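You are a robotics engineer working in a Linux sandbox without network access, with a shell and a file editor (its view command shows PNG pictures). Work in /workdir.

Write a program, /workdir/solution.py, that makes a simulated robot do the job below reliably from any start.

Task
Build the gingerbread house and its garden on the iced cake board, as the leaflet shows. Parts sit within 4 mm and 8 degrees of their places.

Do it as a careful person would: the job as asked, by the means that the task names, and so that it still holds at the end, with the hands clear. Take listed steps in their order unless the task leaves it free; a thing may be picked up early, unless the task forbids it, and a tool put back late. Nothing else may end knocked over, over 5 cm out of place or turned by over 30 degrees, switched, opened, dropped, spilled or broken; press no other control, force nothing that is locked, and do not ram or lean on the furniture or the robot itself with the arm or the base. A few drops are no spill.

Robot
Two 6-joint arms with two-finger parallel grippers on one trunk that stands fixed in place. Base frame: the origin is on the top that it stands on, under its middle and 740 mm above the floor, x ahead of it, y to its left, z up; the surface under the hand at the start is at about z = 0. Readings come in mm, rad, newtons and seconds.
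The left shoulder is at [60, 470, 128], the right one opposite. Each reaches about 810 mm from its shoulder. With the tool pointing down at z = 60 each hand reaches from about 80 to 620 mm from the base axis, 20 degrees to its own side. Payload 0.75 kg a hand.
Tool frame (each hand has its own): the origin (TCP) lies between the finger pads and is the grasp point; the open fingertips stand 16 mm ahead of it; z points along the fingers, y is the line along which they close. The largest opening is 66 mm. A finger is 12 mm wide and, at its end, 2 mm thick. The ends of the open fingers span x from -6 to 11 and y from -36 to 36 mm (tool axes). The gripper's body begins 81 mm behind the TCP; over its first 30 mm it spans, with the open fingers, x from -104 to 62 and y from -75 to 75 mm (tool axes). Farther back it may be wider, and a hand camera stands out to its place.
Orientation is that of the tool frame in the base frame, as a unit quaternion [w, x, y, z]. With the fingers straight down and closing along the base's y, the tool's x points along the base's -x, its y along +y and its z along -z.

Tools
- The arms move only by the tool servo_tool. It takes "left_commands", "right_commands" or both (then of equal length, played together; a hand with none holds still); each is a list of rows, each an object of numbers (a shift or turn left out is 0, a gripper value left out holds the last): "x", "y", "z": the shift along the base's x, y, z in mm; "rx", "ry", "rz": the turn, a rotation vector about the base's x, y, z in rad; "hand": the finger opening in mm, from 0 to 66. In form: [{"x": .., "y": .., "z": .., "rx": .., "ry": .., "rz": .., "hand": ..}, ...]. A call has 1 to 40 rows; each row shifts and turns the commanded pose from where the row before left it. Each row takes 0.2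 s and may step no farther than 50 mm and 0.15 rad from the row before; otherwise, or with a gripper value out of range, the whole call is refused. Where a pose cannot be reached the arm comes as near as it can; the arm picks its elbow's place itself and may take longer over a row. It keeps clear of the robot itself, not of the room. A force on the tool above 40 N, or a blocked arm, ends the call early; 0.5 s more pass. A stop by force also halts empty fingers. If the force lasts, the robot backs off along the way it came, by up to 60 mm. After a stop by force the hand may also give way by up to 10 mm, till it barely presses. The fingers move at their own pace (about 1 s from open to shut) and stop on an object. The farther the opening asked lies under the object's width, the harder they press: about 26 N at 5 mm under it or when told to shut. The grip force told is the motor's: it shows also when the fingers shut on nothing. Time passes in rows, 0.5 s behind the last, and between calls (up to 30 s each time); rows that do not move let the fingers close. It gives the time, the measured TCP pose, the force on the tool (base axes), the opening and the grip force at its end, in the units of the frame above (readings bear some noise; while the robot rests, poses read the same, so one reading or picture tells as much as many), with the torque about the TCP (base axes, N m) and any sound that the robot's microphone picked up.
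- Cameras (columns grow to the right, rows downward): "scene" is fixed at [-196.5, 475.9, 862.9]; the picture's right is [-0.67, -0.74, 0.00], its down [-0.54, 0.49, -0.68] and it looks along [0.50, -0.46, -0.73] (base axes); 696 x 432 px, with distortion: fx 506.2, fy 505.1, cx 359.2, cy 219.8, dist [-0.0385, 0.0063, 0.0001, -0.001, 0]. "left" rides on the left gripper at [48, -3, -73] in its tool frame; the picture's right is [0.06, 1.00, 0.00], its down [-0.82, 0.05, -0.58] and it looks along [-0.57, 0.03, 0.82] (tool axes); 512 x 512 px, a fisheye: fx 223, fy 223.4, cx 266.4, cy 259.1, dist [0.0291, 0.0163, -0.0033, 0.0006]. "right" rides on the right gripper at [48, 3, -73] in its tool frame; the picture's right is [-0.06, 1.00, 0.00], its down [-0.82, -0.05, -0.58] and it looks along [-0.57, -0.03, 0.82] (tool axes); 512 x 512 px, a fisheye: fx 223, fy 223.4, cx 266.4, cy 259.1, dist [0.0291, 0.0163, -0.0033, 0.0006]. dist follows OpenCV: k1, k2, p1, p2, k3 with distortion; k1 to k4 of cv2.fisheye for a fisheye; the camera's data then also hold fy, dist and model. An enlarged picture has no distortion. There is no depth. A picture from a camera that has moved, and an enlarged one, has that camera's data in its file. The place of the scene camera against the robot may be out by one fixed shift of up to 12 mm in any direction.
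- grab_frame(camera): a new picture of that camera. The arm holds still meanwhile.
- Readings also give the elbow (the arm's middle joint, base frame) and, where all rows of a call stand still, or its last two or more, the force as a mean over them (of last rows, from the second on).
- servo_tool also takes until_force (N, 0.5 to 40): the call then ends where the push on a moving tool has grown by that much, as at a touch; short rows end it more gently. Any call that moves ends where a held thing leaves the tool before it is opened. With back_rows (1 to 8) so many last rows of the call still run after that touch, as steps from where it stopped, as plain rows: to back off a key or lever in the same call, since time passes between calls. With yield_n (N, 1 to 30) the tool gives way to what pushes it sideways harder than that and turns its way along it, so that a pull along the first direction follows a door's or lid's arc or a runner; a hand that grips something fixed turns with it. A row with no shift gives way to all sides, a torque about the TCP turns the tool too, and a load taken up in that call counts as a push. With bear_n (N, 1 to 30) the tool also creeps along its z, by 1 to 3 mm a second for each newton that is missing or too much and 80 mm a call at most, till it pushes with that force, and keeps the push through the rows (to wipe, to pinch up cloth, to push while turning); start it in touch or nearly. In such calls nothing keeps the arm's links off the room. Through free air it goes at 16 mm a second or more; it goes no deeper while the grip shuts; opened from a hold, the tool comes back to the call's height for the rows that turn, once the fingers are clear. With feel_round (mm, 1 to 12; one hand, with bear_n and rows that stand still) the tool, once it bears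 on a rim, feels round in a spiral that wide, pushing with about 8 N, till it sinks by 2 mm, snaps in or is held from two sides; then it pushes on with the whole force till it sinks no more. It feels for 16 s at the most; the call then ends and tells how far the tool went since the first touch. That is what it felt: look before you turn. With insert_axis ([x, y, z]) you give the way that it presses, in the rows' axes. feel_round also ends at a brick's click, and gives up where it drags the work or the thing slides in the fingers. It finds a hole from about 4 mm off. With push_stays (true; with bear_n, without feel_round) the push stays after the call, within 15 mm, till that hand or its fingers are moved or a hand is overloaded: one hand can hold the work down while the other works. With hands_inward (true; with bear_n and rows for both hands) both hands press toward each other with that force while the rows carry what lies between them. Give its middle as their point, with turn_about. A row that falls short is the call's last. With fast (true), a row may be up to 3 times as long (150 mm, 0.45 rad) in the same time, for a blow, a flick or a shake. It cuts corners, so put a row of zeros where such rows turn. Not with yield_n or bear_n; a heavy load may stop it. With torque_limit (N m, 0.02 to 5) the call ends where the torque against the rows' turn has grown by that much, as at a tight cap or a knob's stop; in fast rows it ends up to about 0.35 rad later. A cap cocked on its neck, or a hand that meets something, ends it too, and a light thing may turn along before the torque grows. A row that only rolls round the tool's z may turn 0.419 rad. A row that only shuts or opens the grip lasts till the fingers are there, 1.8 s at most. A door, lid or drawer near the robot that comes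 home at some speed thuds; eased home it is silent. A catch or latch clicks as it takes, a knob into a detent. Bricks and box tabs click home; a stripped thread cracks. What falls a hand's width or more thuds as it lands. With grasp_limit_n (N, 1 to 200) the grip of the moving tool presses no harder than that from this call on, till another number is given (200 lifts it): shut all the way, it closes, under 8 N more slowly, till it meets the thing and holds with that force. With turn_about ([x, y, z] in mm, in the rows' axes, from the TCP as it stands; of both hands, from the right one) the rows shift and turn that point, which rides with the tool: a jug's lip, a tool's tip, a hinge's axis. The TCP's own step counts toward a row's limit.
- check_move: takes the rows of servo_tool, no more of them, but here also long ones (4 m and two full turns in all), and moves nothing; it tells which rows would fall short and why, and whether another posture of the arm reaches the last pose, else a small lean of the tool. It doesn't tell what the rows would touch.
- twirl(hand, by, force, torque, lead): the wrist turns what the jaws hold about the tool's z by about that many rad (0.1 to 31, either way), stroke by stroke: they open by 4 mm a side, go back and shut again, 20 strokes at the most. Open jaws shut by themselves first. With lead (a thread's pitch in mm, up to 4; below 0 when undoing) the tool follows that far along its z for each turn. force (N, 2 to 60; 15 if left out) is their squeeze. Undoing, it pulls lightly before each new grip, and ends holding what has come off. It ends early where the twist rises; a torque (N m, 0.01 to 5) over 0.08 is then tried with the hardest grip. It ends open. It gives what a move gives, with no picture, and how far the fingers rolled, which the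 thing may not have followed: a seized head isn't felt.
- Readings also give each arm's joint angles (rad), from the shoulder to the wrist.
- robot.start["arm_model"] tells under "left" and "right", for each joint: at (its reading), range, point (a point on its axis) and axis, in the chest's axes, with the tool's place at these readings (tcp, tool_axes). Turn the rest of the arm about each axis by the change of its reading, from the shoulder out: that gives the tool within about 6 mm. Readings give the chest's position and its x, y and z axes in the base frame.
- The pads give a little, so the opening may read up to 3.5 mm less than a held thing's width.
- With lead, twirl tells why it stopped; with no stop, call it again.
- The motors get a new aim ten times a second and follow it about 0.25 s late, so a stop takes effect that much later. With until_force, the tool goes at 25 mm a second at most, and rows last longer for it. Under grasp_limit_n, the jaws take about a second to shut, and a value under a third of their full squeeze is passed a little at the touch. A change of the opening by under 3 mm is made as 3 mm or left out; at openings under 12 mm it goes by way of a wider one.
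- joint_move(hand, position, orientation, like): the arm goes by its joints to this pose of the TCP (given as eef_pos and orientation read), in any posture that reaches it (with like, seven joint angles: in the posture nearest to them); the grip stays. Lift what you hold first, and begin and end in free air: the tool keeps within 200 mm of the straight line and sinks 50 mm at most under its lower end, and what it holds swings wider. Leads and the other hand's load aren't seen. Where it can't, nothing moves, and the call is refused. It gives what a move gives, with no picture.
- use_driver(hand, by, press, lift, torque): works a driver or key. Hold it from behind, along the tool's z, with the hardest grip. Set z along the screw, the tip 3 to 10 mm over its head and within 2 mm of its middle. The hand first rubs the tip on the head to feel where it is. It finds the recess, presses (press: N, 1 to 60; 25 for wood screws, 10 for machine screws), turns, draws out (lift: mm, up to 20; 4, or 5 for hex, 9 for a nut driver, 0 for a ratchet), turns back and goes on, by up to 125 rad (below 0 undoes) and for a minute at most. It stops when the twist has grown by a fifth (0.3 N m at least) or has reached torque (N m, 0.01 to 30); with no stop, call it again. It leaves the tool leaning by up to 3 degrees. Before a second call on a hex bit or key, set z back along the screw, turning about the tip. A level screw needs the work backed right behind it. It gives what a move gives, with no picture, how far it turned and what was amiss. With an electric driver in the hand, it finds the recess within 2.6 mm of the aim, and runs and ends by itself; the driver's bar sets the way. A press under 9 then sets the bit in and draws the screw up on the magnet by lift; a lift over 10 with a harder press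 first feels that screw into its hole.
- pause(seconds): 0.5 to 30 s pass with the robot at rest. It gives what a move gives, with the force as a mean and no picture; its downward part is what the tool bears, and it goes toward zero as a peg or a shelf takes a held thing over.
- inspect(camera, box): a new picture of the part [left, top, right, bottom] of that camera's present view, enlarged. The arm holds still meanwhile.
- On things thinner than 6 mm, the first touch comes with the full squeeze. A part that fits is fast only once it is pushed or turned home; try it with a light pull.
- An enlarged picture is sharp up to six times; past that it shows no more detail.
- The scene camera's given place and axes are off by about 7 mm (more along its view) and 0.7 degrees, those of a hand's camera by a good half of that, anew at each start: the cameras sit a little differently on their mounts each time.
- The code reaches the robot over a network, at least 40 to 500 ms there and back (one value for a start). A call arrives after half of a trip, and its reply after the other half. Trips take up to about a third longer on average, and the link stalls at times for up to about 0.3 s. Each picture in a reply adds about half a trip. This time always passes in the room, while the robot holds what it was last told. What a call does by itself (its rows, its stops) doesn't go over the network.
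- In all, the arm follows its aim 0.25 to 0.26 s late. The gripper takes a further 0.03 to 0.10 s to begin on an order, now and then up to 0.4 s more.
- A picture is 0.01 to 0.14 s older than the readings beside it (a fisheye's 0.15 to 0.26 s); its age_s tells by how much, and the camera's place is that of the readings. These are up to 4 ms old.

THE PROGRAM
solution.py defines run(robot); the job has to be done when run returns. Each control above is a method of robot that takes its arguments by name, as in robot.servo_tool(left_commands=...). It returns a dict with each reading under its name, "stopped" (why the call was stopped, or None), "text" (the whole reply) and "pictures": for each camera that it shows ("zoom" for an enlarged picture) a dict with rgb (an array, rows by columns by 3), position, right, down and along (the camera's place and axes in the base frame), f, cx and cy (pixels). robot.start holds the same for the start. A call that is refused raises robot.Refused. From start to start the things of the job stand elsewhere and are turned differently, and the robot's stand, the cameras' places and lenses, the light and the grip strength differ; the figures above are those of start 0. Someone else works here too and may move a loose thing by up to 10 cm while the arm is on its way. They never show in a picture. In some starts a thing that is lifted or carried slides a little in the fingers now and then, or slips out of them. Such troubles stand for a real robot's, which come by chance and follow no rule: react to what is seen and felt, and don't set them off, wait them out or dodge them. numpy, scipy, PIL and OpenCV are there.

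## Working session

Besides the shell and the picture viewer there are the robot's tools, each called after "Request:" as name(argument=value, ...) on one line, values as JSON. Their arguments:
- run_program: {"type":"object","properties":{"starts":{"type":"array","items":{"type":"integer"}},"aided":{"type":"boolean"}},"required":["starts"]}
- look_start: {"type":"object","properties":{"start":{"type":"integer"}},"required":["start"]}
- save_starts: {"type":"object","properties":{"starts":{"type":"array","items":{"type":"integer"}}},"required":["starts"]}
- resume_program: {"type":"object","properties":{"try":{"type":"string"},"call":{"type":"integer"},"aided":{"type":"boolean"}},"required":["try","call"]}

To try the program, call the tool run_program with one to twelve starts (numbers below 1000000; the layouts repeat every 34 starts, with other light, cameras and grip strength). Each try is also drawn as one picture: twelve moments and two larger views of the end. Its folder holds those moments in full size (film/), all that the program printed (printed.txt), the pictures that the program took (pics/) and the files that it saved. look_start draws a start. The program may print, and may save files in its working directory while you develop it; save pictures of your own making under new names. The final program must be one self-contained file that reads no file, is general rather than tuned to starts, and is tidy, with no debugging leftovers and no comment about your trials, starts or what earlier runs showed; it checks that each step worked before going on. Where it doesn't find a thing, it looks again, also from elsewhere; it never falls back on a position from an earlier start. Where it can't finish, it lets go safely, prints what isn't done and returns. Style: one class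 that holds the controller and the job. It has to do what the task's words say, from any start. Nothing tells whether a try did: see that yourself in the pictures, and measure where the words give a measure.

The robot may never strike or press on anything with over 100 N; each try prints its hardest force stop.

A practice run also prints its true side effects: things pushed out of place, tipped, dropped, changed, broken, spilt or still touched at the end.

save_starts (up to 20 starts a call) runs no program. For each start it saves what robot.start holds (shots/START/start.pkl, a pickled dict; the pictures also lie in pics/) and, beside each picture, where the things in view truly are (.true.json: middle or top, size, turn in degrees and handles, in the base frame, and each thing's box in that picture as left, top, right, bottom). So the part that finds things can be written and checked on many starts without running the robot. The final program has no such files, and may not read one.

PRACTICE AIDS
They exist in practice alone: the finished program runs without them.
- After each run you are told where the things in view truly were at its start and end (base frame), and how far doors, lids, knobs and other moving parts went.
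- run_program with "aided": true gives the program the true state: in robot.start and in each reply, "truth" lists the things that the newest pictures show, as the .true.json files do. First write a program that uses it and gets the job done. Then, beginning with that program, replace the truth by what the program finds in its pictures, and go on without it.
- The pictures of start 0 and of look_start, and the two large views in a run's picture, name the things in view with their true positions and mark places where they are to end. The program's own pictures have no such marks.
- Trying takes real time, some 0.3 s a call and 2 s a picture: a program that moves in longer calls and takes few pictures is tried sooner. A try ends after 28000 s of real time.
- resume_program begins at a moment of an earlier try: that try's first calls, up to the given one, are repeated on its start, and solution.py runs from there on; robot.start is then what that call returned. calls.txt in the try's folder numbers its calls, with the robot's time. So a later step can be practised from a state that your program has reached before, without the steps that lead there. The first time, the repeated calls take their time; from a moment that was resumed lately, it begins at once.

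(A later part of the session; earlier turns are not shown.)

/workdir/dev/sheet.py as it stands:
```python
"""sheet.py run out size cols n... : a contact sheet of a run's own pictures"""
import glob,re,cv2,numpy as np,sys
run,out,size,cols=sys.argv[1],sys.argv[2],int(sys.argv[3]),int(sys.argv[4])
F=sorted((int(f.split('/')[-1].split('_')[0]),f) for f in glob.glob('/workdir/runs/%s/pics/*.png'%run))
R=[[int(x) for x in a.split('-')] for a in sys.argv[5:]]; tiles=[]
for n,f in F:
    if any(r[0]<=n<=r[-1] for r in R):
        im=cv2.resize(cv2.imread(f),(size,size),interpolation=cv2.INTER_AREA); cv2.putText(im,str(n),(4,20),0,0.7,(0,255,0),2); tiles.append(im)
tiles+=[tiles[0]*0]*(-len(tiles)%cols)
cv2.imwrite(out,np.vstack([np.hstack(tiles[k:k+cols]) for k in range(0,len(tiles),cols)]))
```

```bash
cd /workdir && cat > tmp/ends.py <<'E'
import glob,cv2,numpy as np
tiles=[]
for s in (28,29,30,32,33,55,59):
    F=sorted((int(f.split('/')[-1].split('_')[0]),f) for f in glob.glob('runs/033_start%d/pics/*.png'%s) if 'zoom' not in f)
    for n,f in F[-4:-2]:
        im=cv2.imread(f)[40:340,116:416]; im=cv2.resize(im,(420,420),interpolation=cv2.INTER_CUBIC); cv2.putText(im,'%d:%d'%(s,n),(4,20),0,0.7,(0,255,0),2); tiles.append(im)
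tiles+=[tiles[0]*0]*(-len(tiles)%4)
cv2.imwrite('tmp/ends033.png',np.vstack([np.hstack(tiles[k:k+4]) for k in range(0,len(tiles),4)]))
E
python3 tmp/ends.py; for r in runs/02[123]_start*; do echo -n "$r: "; grep -a "PLACED roof\|TROUBLE roof" $r/log.txt | sed 's/.*PLACED roof attempt/P/; s/.*TROUBLE roof/T/' | cut -c1-50 | tr '\n' ';'; echo; done
```

```text
runs/021_start138: P 0 True miss 0.87 mm 0.33 deg;P 0 True miss 1.07 mm 0.15 deg;
runs/021_start139: P 0 True miss 1.16 mm 0.25 deg;P 0 True miss 0.55 mm 0.29 deg;
runs/021_start141: P 0 True miss 0.92 mm 0.29 deg;P 0 True miss 0.28 mm 0.38 deg;
runs/021_start144: P 0 True miss 0.59 mm 0.22 deg;P 0 True miss 0.33 mm 0.09 deg;
runs/021_start146: P 0 True miss 0.89 mm 0.15 deg;P 0 True miss 0.80 mm 0.25 deg;
runs/021_start150: 
runs/021_start152: P 0 True miss 2.33 mm 0.23 deg;P 0 True miss 0.92 mm 0.87 deg;
runs/021_start154: P 0 True miss 0.97 mm 0.08 deg;P 0 True miss 0.76 mm 0.11 deg;
runs/022_start170: P 0 True miss 0.73 mm 0.17 deg;P 0 True miss 0.99 mm 0.29 deg;
runs/022_start171: P 1 True miss 0.57 mm 0.34 deg;P 0 True miss 0.88 mm 0.24 deg;
runs/022_start173: P 0 True miss 1.26 mm 0.37 deg;P 0 True miss 1.26 mm 0.33 deg;
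runs/022_start177: P 0 True miss 0.32 mm 0.61 deg;T the roof lies the other way round;T the roof lies the other way round;P 0 True miss 1.28 mm 0.30 deg;
runs/022_start178: P 0 True miss 1.08 mm 0.13 deg;P 0 True miss 1.02 mm 0.32 deg;
runs/022_start181: P 1 True miss 0.18 mm 0.18 deg;P 0 True miss 1.27 mm 0.27 deg;
runs/022_start184: T a part has slipped out of the fingers;T the roof lies the other way round;T a move was stopped: stopped in row 3 (left hand);T the roof lies the other way round;P 1 True miss 0.48 mm 0.39 deg;
runs/022_start189: T the roof is not where it was;P 0 True miss 1.29 mm 0.18 deg;P 0 True miss 1.08 mm 0.46 deg;
runs/023_start20: P 0 True miss 1.00 mm 0.16 deg;P 0 True miss 1.79 mm 0.46 deg;
runs/023_start21: T a move was stopped: stopped in row 6 (left hand);P 0 True miss 1.25 mm 0.29 deg;P 0 True miss 0.22 mm 0.35 deg;
runs/023_start22: P 0 True miss 1.22 mm 0.16 deg;P 0 True miss 0.34 mm 0.19 deg;
runs/023_start23: P 0 True miss 0.68 mm 0.29 deg;P 0 True miss 1.12 mm 0.19 deg;
runs/023_start24: P 0 True miss 1.70 mm 0.31 deg;P 0 True miss 1.10 mm 0.37 deg;
runs/023_start25: P 1 True miss 0.87 mm 0.40 deg;P 0 True miss 0.58 mm 0.23 deg;
runs/023_start26: P 0 True miss 1.01 mm 0.30 deg;P 0 True miss 0.49 mm 0.45 deg;
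runs/023_start27: P 0 True miss 1.19 mm 0.14 deg;P 0 True miss 1.06 mm 0.33 deg;
```

View /workdir/tmp/ends033.png

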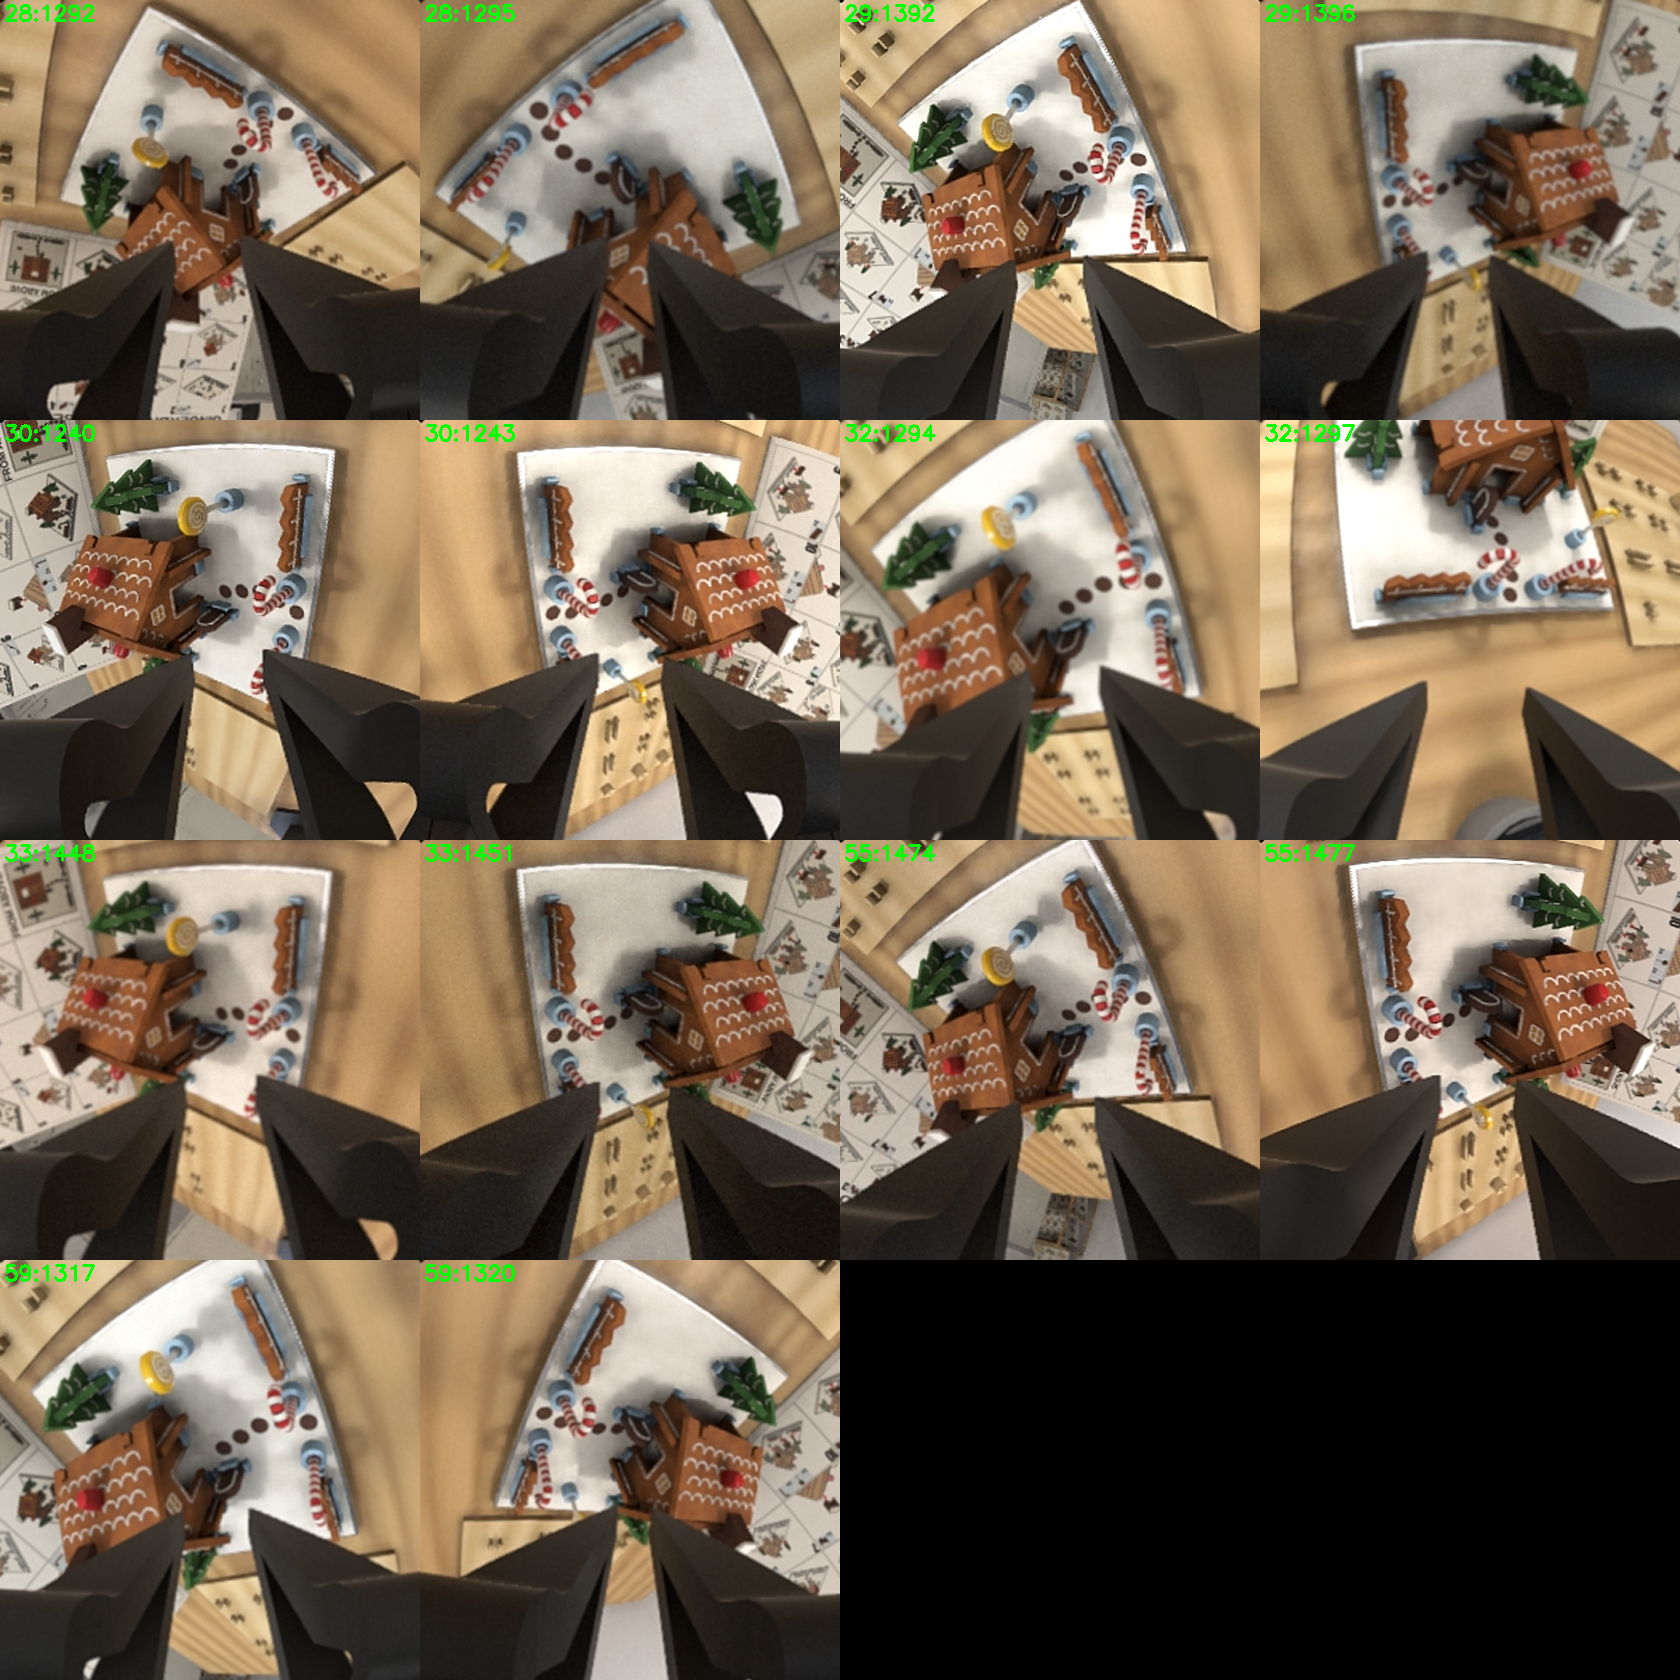

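```bash
cd /workdir; f=runs/022_start184/log.txt; n=$(grep -an "TROUBLE roof" $f | head -1 | cut -d: -f1); sed -n "$((n-75)),$((n))p" $f | cut -c1-175 | grep -av "text \[" 
```

```text
[493 1081s]   app 17.08 lost 0.0 [ 0.24 -0.53  0.44] [ 0.1  -0.23  0.08] None
[494 1083s]   app 7.83 lost 0.0 [ 0.02  1.15 -1.17] [0.33 0.12 0.03] [1.7, 0.8, 4.7]
[495 1084s]   app 3.66 lost 0.0 [ 0.49  0.99 -1.2 ] [ 0.43  0.22 -0.03] [2.3, -1.7, 4.9]
[496 1085s]   app 1.33 lost 0.0 [-0.3  -0.24  0.36] [ 0.32  0.33 -0.05] [1.7, -1.0, 6.1]
[497 1086s] grasped 16.3 17.4 [ 0.67  1.24 -0.75] [-0.5  -0.32 -0.04]
[500 1091s] way right 1 [ 17. -14.  98.  -0.  96.  17.]
[501 1095s] way left 2 [ 57.  36.  55.   9.  78. 144.]
[503 1110s] way right 1 [  86.   10.  127.  -86.   58. -110.]
[507 1122s]   squash 0.935 width 15.2 of 17.4
[507 1122s]   see lr roof q0.67 ['99/128 0.15', '38/42 0.12'] moved [ 0.1  0.  -1.1] [-0.2 -0.3  0.4] 
[507 1122s]   round -6 of 17
[509 1124s]   squash 0.935 width 15.2 of 17.4
[509 1124s]   see l board q0.94 ['203/207 0.20'] moved [ 0.3  0.  -0. ] [-0.  0.  0.] 
[509 1124s]   see r board q0.90 ['122/137 0.22'] moved [-0.2  0.   0. ] [ 0. -0.  0.] 
[509 1124s]   see lr window gable q0.68 ['20/25 0.24', '9/11 0.12'] moved [-0.  -0.1  0. ] [ 0.  0. -0.] 
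[509 1125s]   see lr doorway gable q0.66 ['18/24 0.15', '26/41 0.26'] moved [-0.  0.  0.] [-0. -0.  0.] 
[509 1125s]   see lr roof q0.67 ['134/166 0.15', '35/40 0.25'] moved [0.  0.1 0.1] [-0.  0. -0.] 
[509 1125s]   app 9.80 lost 0.0 [-0.06  0.05 -0.03] [ 0.29  0.7  -0.53] None
[510 1127s]   app 3.12 lost 0.0 [ 0.11 -1.07  0.72] [ 0.04  0.17 -0.3 ] [-12.9, 19.3, -0.2]
[511 1128s]   app 1.12 lost 0.0 [ 0.78 -0.26  0.15] [ 0.12  0.09 -0.28] [-12.0, 20.1, -0.5]
[513 1129s]   squash 0.936 width 15.2 of 17.4
[513 1129s]   see l board q0.95 ['192/195 0.22'] moved [ 0. -0. -0.] [-0.  0.  0.] 
[513 1130s]   see r board q0.86 ['130/140 0.25'] moved [-0.1 -0.   0. ] [-0.  0.  0.] 
[513 1130s]   see lr window gable q0.65 ['19/25 0.23', '10/11 0.24'] moved [-0. -0.  0.] [ 0. -0. -0.] 
[513 1130s]   see lr doorway gable q0.65 ['20/26 0.14', '25/38 0.28'] moved [ 0. -0. -0.] [-0. -0.  0.] 
[513 1130s]   see lr roof q0.63 ['140/168 0.17', '40/45 0.30'] moved [ 0.  0. -0.] [-0.  0. -0.] 
[513 1130s] ROOM roof 8.0
[513 1130s]   app 8.37 lost 0.0 [ 0.86 -0.13  0.07] [ 0.12  0.08 -0.23] None
[514 1134s]   app 3.63 lost 0.0 [-0.49 -0.18  0.14] [ 0.13  0.08 -0.23] [-11.2, 19.5, 0.1]
[515 1135s]   app 2.26 lost 0.1 [-1.15  0.48 -0.29] [ 0.22  0.15 -0.32] [-8.7, 13.2, -0.7]
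[516 1136s]   app -0.28 lost 0.0 [ 0.17  0.15 -0.1 ] [ 0.21  0.16 -0.24] [3.4, -4.0, 6.1]
[517 1137s]   down lost 0.0 h 15.3 [-1.19  0.15 -0.07] [ 0.14  0.09 -0.22] [-12.4, 20.3, -1.0]
[518 1139s]   down lost 0.5 h 14.3 [-1.01  1.38 -0.9 ] [ 0.39  0.34 -0.17] [2.2, -1.7, 5.7]
[519 1141s]   down lost 0.0 h 12.1 [-1.03 -0.25  0.19] [ 0.07  0.31 -0.41] [-1.0, 5.8, 4.1]
[520 1143s]   down lost 0.0 h 10.7 [-1.19 -0.31  0.24] [ 0.15  0.39 -0.42] [-8.5, 16.7, 0.3]
[521 1145s]   down lost 0.0 h 8.7 [-2.16  0.12 -0.02] [ 0.31  0.39 -0.42] [-9.0, 20.9, 0.1]
[522 1147s]   down lost 0.0 h 7.1 [-2.89  0.53 -0.28] [ 0.07  0.31 -0.4 ] [-5.9, 17.5, 0.9]
[523 1150s]   down lost 0.0 h 3.1 [-3.55 -1.12  0.85] [ 0.32  0.54 -0.59] [12.2, -8.1, 11.0]
[524 1152s]   down lost 1.5 h 2.8 [-3.11 -0.88  0.68] [ 0.08  0.32 -0.4 ] [-7.0, 21.6, -0.2]
[525 1155s]   down lost 0.0 h 0.0 [-0.91  1.   -0.65] [ 0.16  0.28 -0.07] [-6.1, 20.9, -0.2]
[528 1159s]   squash 0.909 width 14.8 of 17.4
[528 1159s]   see l board q0.71 ['149/196 0.26'] moved [-0.2 -0.2 -0. ] [ 0.  -0.  -0.1] 
[528 1159s]   see r board q0.80 ['21/43 1.76'] moved [-0. -0.  0.] [-0.  0. -0.] 
[528 1160s]   see lr window gable q0.86 ['2/7 2.50', '6/8 0.43'] moved [ 0.  -0.2  0. ] [-0.1  0.   0.1] 
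[528 1160s]   see lr doorway gable q0.71 ['5/5 0.76', '68/103 0.36'] moved [-0.6  0.1 -0.4] [ 1.4 -0.3  0.3] 
[528 1160s]   see lr roof q0.44 ['51/139 1.19', '19/77 0.72'] moved [0.1 1.  1.1] [ 5.   1.5 -1.8] 
[530 1165s]   see lr roof q0.71 ['95/117 0.14', '20/24 0.41'] moved [0.5 0.  0.5] [-18.9   7.7  -6. ] 
[532 1169s]   squash 0.910 width 14.8 of 17.4
[532 1169s]   see lr roof q0.68 ['119/149 0.16', '33/44 0.22'] moved [-0.3  0.1  0.3] [0.1 0.5 0.4] 
[532 1169s] DOWN 0 True height 5.9 top 9.5
[533 1174s]   down lost 0.0 h 16.4 [-0.94 -2.01  1.38] [-0.43 -2.29  2.35] [14.6, -20.5, 2.7]
[534 1177s]   down lost 0.0 h 11.8 [ 1.59 -0.22  0.1 ] [-0.49 -0.83  0.81] [14.1, -22.1, 1.6]
[535 1179s]   down lost 0.0 h 6.2 [ 0.87  0.39 -0.29] [-0.09 -0.42  0.71] [11.9, -20.9, 0.7]
[536 1180s]   down lost 0.0 h 0.2 [-0.06  0.31 -0.21] [ 0.17 -0.21  0.3 ] [11.0, -21.2, 1.3]
[536 1180s]   app 2.84 lost 0.0 [-0.09  0.29 -0.19] [ 0.17 -0.21  0.3 ] [11.0, -21.2, 1.3]
[537 1182s]   app 2.26 lost 0.7 [-0.41 -0.27  0.2 ] [-0.05 -0.06 -0.21] [-3.1, 5.2, 0.2]
[538 1183s]   app 3.34 lost 2.8 [ 0.12  2.65 -1.79] [0.34 0.23 0.02] [-10.6, 19.4, 0.1]
[539 1184s]   app -1.65 lost 0.0 [ 0.62 -1.05  0.69] [ 0.26 -0.03 -0.03] [-0.1, -0.9, 1.8]
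[541 1186s]   squash 0.912 width 14.8 of 17.4
[541 1186s]   see l board q0.96 ['119/120 0.20'] moved [-0.1 -0.1 -0. ] [-0.  0. -0.] 
[541 1186s]   see r board q0.85 ['128/140 0.46'] moved [-0.2 -0.   0. ] [0. 0. 0.] 
[541 1186s]   see lr window gable q0.65 ['13/23 0.19', '8/10 0.29'] moved [-0.3  0.2 -0.1] [-0.3 -1.  -0.7] 
[541 1186s]   see lr doorway gable q0.72 ['17/18 0.20', '25/37 0.73'] moved [-0.   0.2  0.1] [-1.  -0.5 -0.5] 
[541 1186s]   see lr roof q0.66 ['132/166 0.12', '34/38 0.16'] moved [-0.  0. -0.] [-0.4  0.4 -1. ] 
[541 1186s] ROOM roof 8.0
[541 1186s]   app 5.05 lost 0.0 [-1.24 -0.58  0.43] [ 0.52 -0.34  0.3 ] None
[542 1188s]   app 4.17 lost 1.1 [-0.25  0.75 -0.5 ] [ 0.47 -0.44  0.24] [-10.4, 17.5, 0.2]
[543 1189s]   app 2.97 lost 1.6 [-0.13  1.51 -1.02] [0.44 0.03 0.28] [-6.3, 10.4, -0.2]
[544 1190s]   app 0.19 lost 0.1 [-0.02  0.34 -0.23] [ 0.29 -0.14  0.29] [3.6, -5.2, 5.3]
[545 1192s]   down lost 0.0 h 15.7 [-0.38 -0.84  0.57] [-0.12  0.22  0.24] [-6.1, 11.5, -1.2]
[546 1194s]   down lost 0.0 h 14.2 [-1.07  0.22 -0.12] [0.13 0.29 0.09] [-9.6, 19.8, -0.1]
[547 1196s]   down lost 0.7 h 13.3 [-0.96  0.81 -0.52] [0.39 0.37 0.02] [-6.2, 14.3, 2.2]
[548 1198s]   down lost 1.1 h 12.3 [-1.06  2.63 -1.74] [ 0.72  0.51 -0.13] [-8.6, 20.3, -0.5]
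[549 1200s]   down lost 1.2 h 11.0 [-0.5   2.11 -1.41] [ 0.74  0.33 -0.27] [5.2, -4.8, 13.3]
[550 1203s]   down lost 2.4 h 10.5 [-0.61  1.6  -1.06] [ 0.57  0.34 -0.11] [-3.1, 10.1, 8.2]
[551 1206s] TROUBLE roof a part has slipped out of the fingers
```

```bash
cd /workdir && ls runs/033_start31/pics | grep png | sort -n | awk -F_ '$1>=640' | sed 's/.png//; s/_zoom/z/; s/_left/L/; s/_right/R/' | tr '\n' ' '; python3 dev/sheet.py 033_start31 tmp/s31d.png 400 4 740-775
```

```text
643z 644z 645z 646z 649z 650z 667z 668z 672z 673z 677z 683z 695z 696z 697z 698z 699L 700z 701z 702z 705z 706z 707L 708z 709z 710z 737z 738z 739L 740z 741z 742z 750z 751z 773z 774z 775L 776z 777z 778z 787z 788z 816z 817z 818z 819z 820z 821z 828z 829L 830z 835z 848z 849z 850z 851z 852z 853z 859z 860L 861z 866z 889L 890z 891L 892z 897L 898z 935z 936z 937z 938z 939z 940z 946z 947L 948z 952z 973z 974z 975z 976z 977z 978z 983z 984L 985z 990z 1011L 1012z 1013z 1014z 1018z 1019z 1047z 1048z 1049z 1050z 1051z 1052z 1057z 1058L 1059z 1064z 1086z 1087z 1088z 1089z 1093z 1094z 1107z 1108z 1111z 1112z 1132z 1133z 1137z 1138z 1162z 1163z 1164z 1165z 1166z 1167z 1173z 1174L 1175z 1180z 1199z 1200z 1201L 1202z 1203z 1204z 1209z 1210z 1211L 1212z 1214L 1215z 1226z 1227z 1233z 1234z 1256z 1257z 1263z 1264z 1289z 1290z 1295z 1296z 1313z 1314z 
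```

View /workdir/tmp/s31d.png

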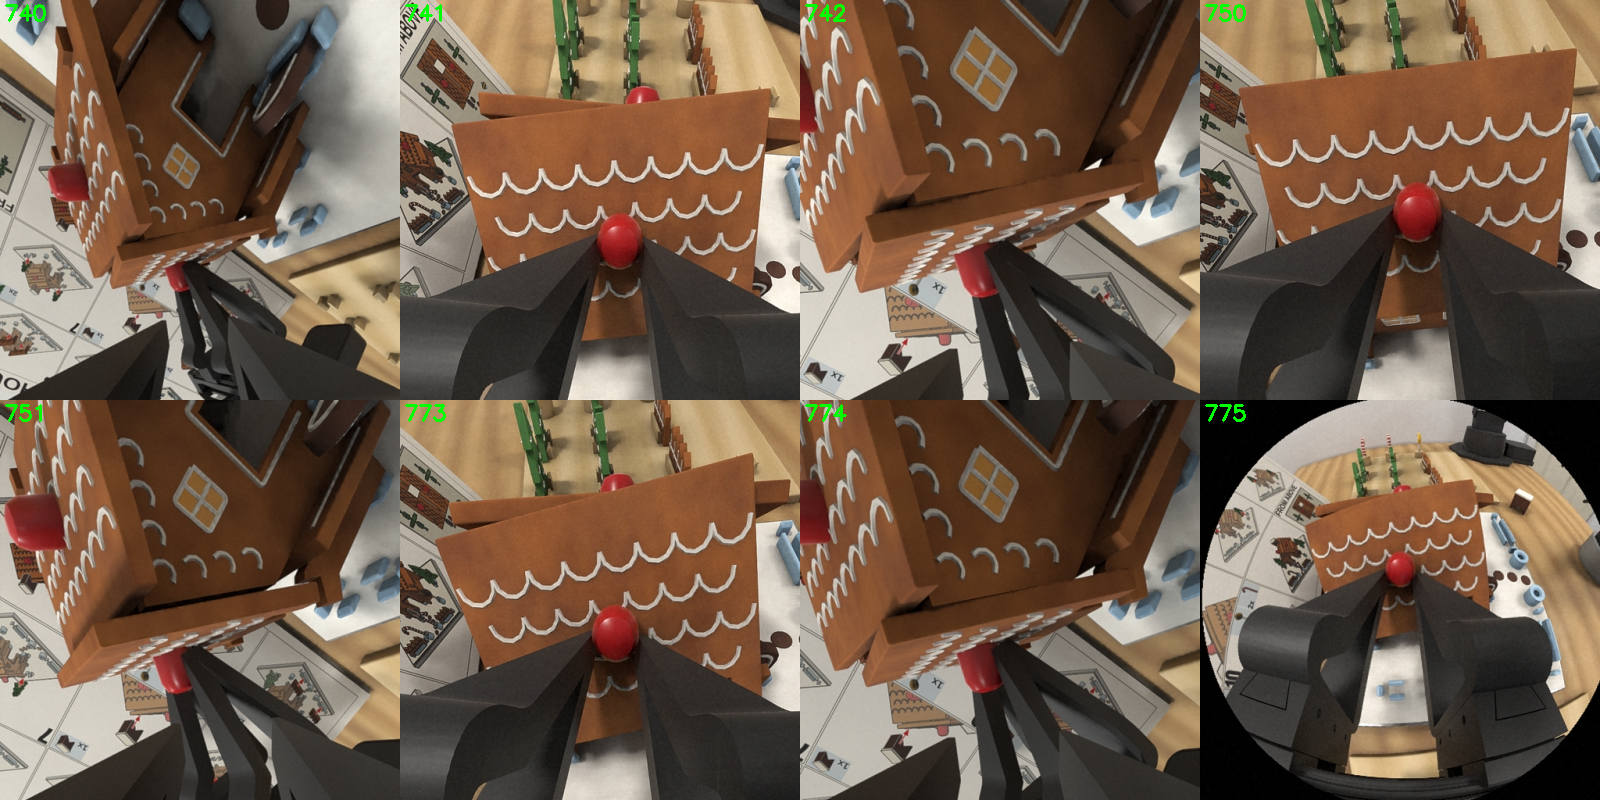

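```bash
cd /workdir && python3 -c "
import cv2; print(cv2.imread('runs/033_start31/pics/830_zoom.png').shape)"; python3 dev/sheet.py 033_start31 tmp/s31e.png 640 3 820 830 835 852 861 866
```

```text
(512, 512, 3)
```

View /workdir/tmp/s31e.png

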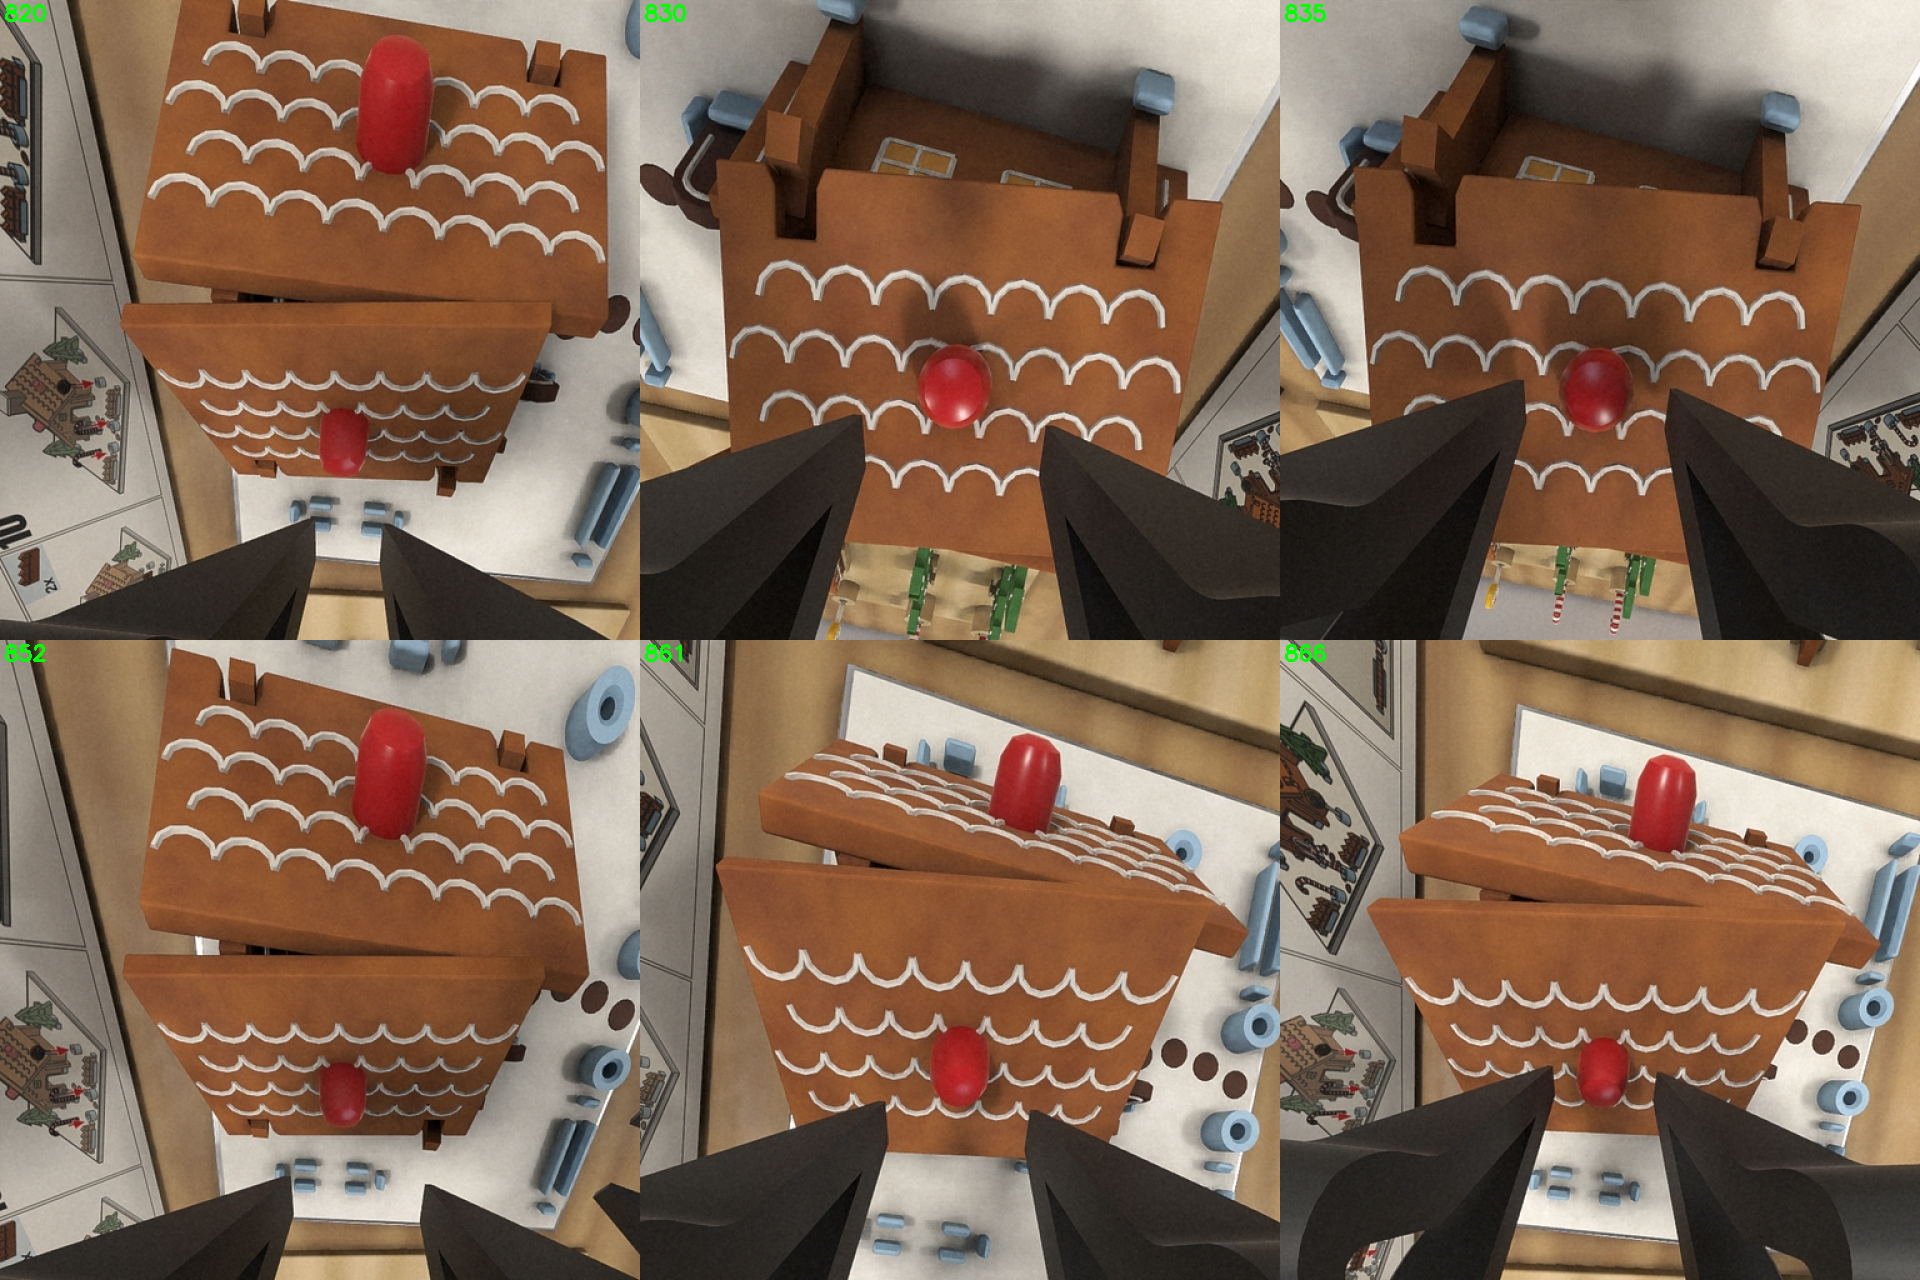

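```bash
cd /workdir && cat > dev/sim2d.py <<'E'
import numpy as np, sys
N=240
def run(path, spread_, seed=0, bias=0.6):
    r=np.random.default_rng(seed)
    mu=r.uniform(0.8,1.4,N); tau=r.uniform(50,130,N); Fg=r.uniform(0.7,2.0,N); lim=2.3
    g=np.array([-40.,40.])+np.array([-1,1])*spread_/2+r.normal(0,0.25,(N,1))
    x0=g.mean(1)+r.normal(0,bias,N)
    X=np.c_[x0,np.full(N,18.),np.zeros(N)]; H=X.copy(); slip=np.zeros(N); g0=g.copy()
    st=np.zeros((N,2,2,2)); k=12.; peak=np.zeros(N)
    side=np.array([-1,1.])[None,None,:]; c=np.array([-40,40.])[None,:,None]
    for (sx,h,th) in path:
        T=np.c_[x0+sx+r.normal(0,0.6,N),h+r.normal(0,0.7,N),np.full(N,np.radians(th))]; A=H.copy()
        n=260
        for i in range(n):
            H=A+(T-A)*min(1,(i+1)/(n-40))
            cs,sn=np.cos(X[:,2])[:,None,None],np.sin(X[:,2])[:,None,None]
            # prong corners in roof frame
            px=g[:,:,None]+3.5*side-X[:,0,None,None]; py=-27.8-X[:,1,None,None]+0*px
            u=(cs*px+sn*py-c)*side; v=-sn*px+cs*py+41.7
            d=np.stack([u-4.83,((u-6.73)*3.7+v*1.9)/4.16,v]); j=d.argmin(0); pen=d.min(0).clip(0)
            nu=np.array([-1,-3.7/4.16,0])[j]*side; nv=np.array([0,-1.9/4.16,-1])[j]
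            bot=(v-13.9).clip(0); use=bot>pen; pen=np.where(use,bot,pen); nu=np.where(use,0,nu); nv=np.where(use,-1,nv)
            n1=np.stack([cs*nu-sn*nv,sn*nu+cs*nv],-1); r1=np.stack([px,py],-1)
            # roof's flare corner against the prong's side
            lx=c+4.83*side; qx=cs*lx+sn*38; qy=sn*lx-cs*38
            wy=qy+X[:,1,None,None]; p2=((3.5-(qx+X[:,0,None,None]-g[:,:,None])*side).clip(0))*(wy<-28.1)*(wy>-36.1)
            n2=np.stack([-side+0*qx,0*qx],-1); r2=np.stack([qx,qy],-1)
            nn=np.stack([n1,n2],3); rr=np.stack([r1,r2],3); Fn=k*np.stack([pen,p2],3)
            t=np.stack([-nn[...,1],nn[...,0]],-1); m=mu[:,None,None,None]*Fn/k; st=st.clip(-m,m)
            F=Fn[...,None]*nn-k*st[...,None]*t   # on the prong
            Fx=-F[...,0].sum((1,2,3)); Fy=-F[...,1].sum((1,2,3)); M=-(rr[...,0]*F[...,1]-rr[...,1]*F[...,0]).sum((1,2,3))
            e=X[:,2]-H[:,2]-slip; kt=8000.; slip+=e-e.clip(-tau/kt,tau/kt); e=e.clip(-tau/kt,tau/kt)
            dX=np.c_[(Fx+3*(H[:,0]-X[:,0]))/45,(Fy+3*(H[:,1]-X[:,1]))/45,(M-kt*e)/45/3000]
            eg=g-g0; w=(Fg/8)[:,None]; g0+=eg-eg.clip(-w,w); dev=g-[-40,40]
            dg=(F[...,0].sum((2,3))-8*eg.clip(-w,w)-12*(dev-dev.clip(-lim,lim)))/45
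            rel=np.stack([dg[:,:,None,None]-dX[:,0,None,None,None]+dX[:,2,None,None,None]*rr[...,1],-dX[:,1,None,None,None]-dX[:,2,None,None,None]*rr[...,0]],-1)
            st+=(rel*t).sum(-1); X=X+dX; g=g+dg; peak=np.maximum(peak,np.abs(Fx))
    return (np.abs(np.degrees(X[:,2]))<7).mean(), (np.abs(np.degrees(X[:,2]))<3.5).mean(), np.percentile(peak,90)
tail=[(0,h,0) for h in (8,6,4,2)]
def zig(a,d,top=15,low=9.5): return [(0,16.2,0)]+[(a*(-1)**k,h,0) for k,h in enumerate(np.arange(top,low-.01,-d))]+tail
def box(a,d,top=13,low=9):
    p=[(0,16.2,0)]
    for h in np.arange(top,low-.01,-d): p+=[(0,h,0),(a,h,0),(-a,h,0),(0,h,0)]
    return p+tail
P={'straight':[(0,h,0) for h in (16.2,14,12,10)]+tail,'zig1.5':zig(1.5,1),'zig2.2':zig(2.2,1),'zig2.2low':zig(2.2,1,13,8),'zig1.5low':zig(1.5,1,13,8),'box2':box(2,2,12,8),'box3':box(3,2,12,10),'one2.5':box(2.5,2,9.5,9.5)}
for name in sys.argv[1:]:
    print(name,[('%.1f:'%s)+' %.2f %.2f %.0fN'%run(P[name],s,bias=b) for s,b in ((0,0.7),(0,2),(3.5,0.7),(-3.5,0.7))],flush=True)
E
(OMP_NUM_THREADS=1 timeout 100 python3 dev/sim2d.py straight zig1.5 zig2.2 box3 > tmp/a.txt &  OMP_NUM_THREADS=1 timeout 100 python3 dev/sim2d.py zig2.2low zig1.5low box2 one2.5 > tmp/b.txt; wait); cat tmp/a.txt tmp/b.txt; python3 dev/sheet.py 033_start31 tmp/s31f.png 512 3 667 668 672 673 705 706
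```

```text
straight ['0.0: 1.00 1.00 2N', '0.0: 1.00 0.98 4N', '3.5: 1.00 0.98 6N', '-3.5: 0.99 0.64 6N']
zig1.5 ['0.0: 1.00 1.00 3N', '0.0: 0.95 0.92 5N', '3.5: 1.00 0.97 5N', '-3.5: 0.99 0.90 5N']
zig2.2 ['0.0: 1.00 1.00 4N', '0.0: 0.93 0.90 7N', '3.5: 1.00 0.98 4N', '-3.5: 0.99 0.95 4N']
box3 ['0.0: 1.00 1.00 6N', '0.0: 0.97 0.93 6N', '3.5: 1.00 1.00 6N', '-3.5: 1.00 1.00 6N']
zig2.2low ['0.0: 1.00 1.00 6N', '0.0: 0.95 0.92 7N', '3.5: 1.00 0.99 6N', '-3.5: 0.97 0.95 6N']
zig1.5low ['0.0: 1.00 1.00 5N', '0.0: 0.95 0.94 6N', '3.5: 1.00 1.00 4N', '-3.5: 0.97 0.91 4N']
box2 ['0.0: 1.00 1.00 6N', '0.0: 0.97 0.96 6N', '3.5: 1.00 1.00 5N', '-3.5: 1.00 1.00 5N']
one2.5 ['0.0: 1.00 1.00 6N', '0.0: 1.00 1.00 6N', '3.5: 1.00 0.98 5N', '-3.5: 1.00 0.94 6N']
```

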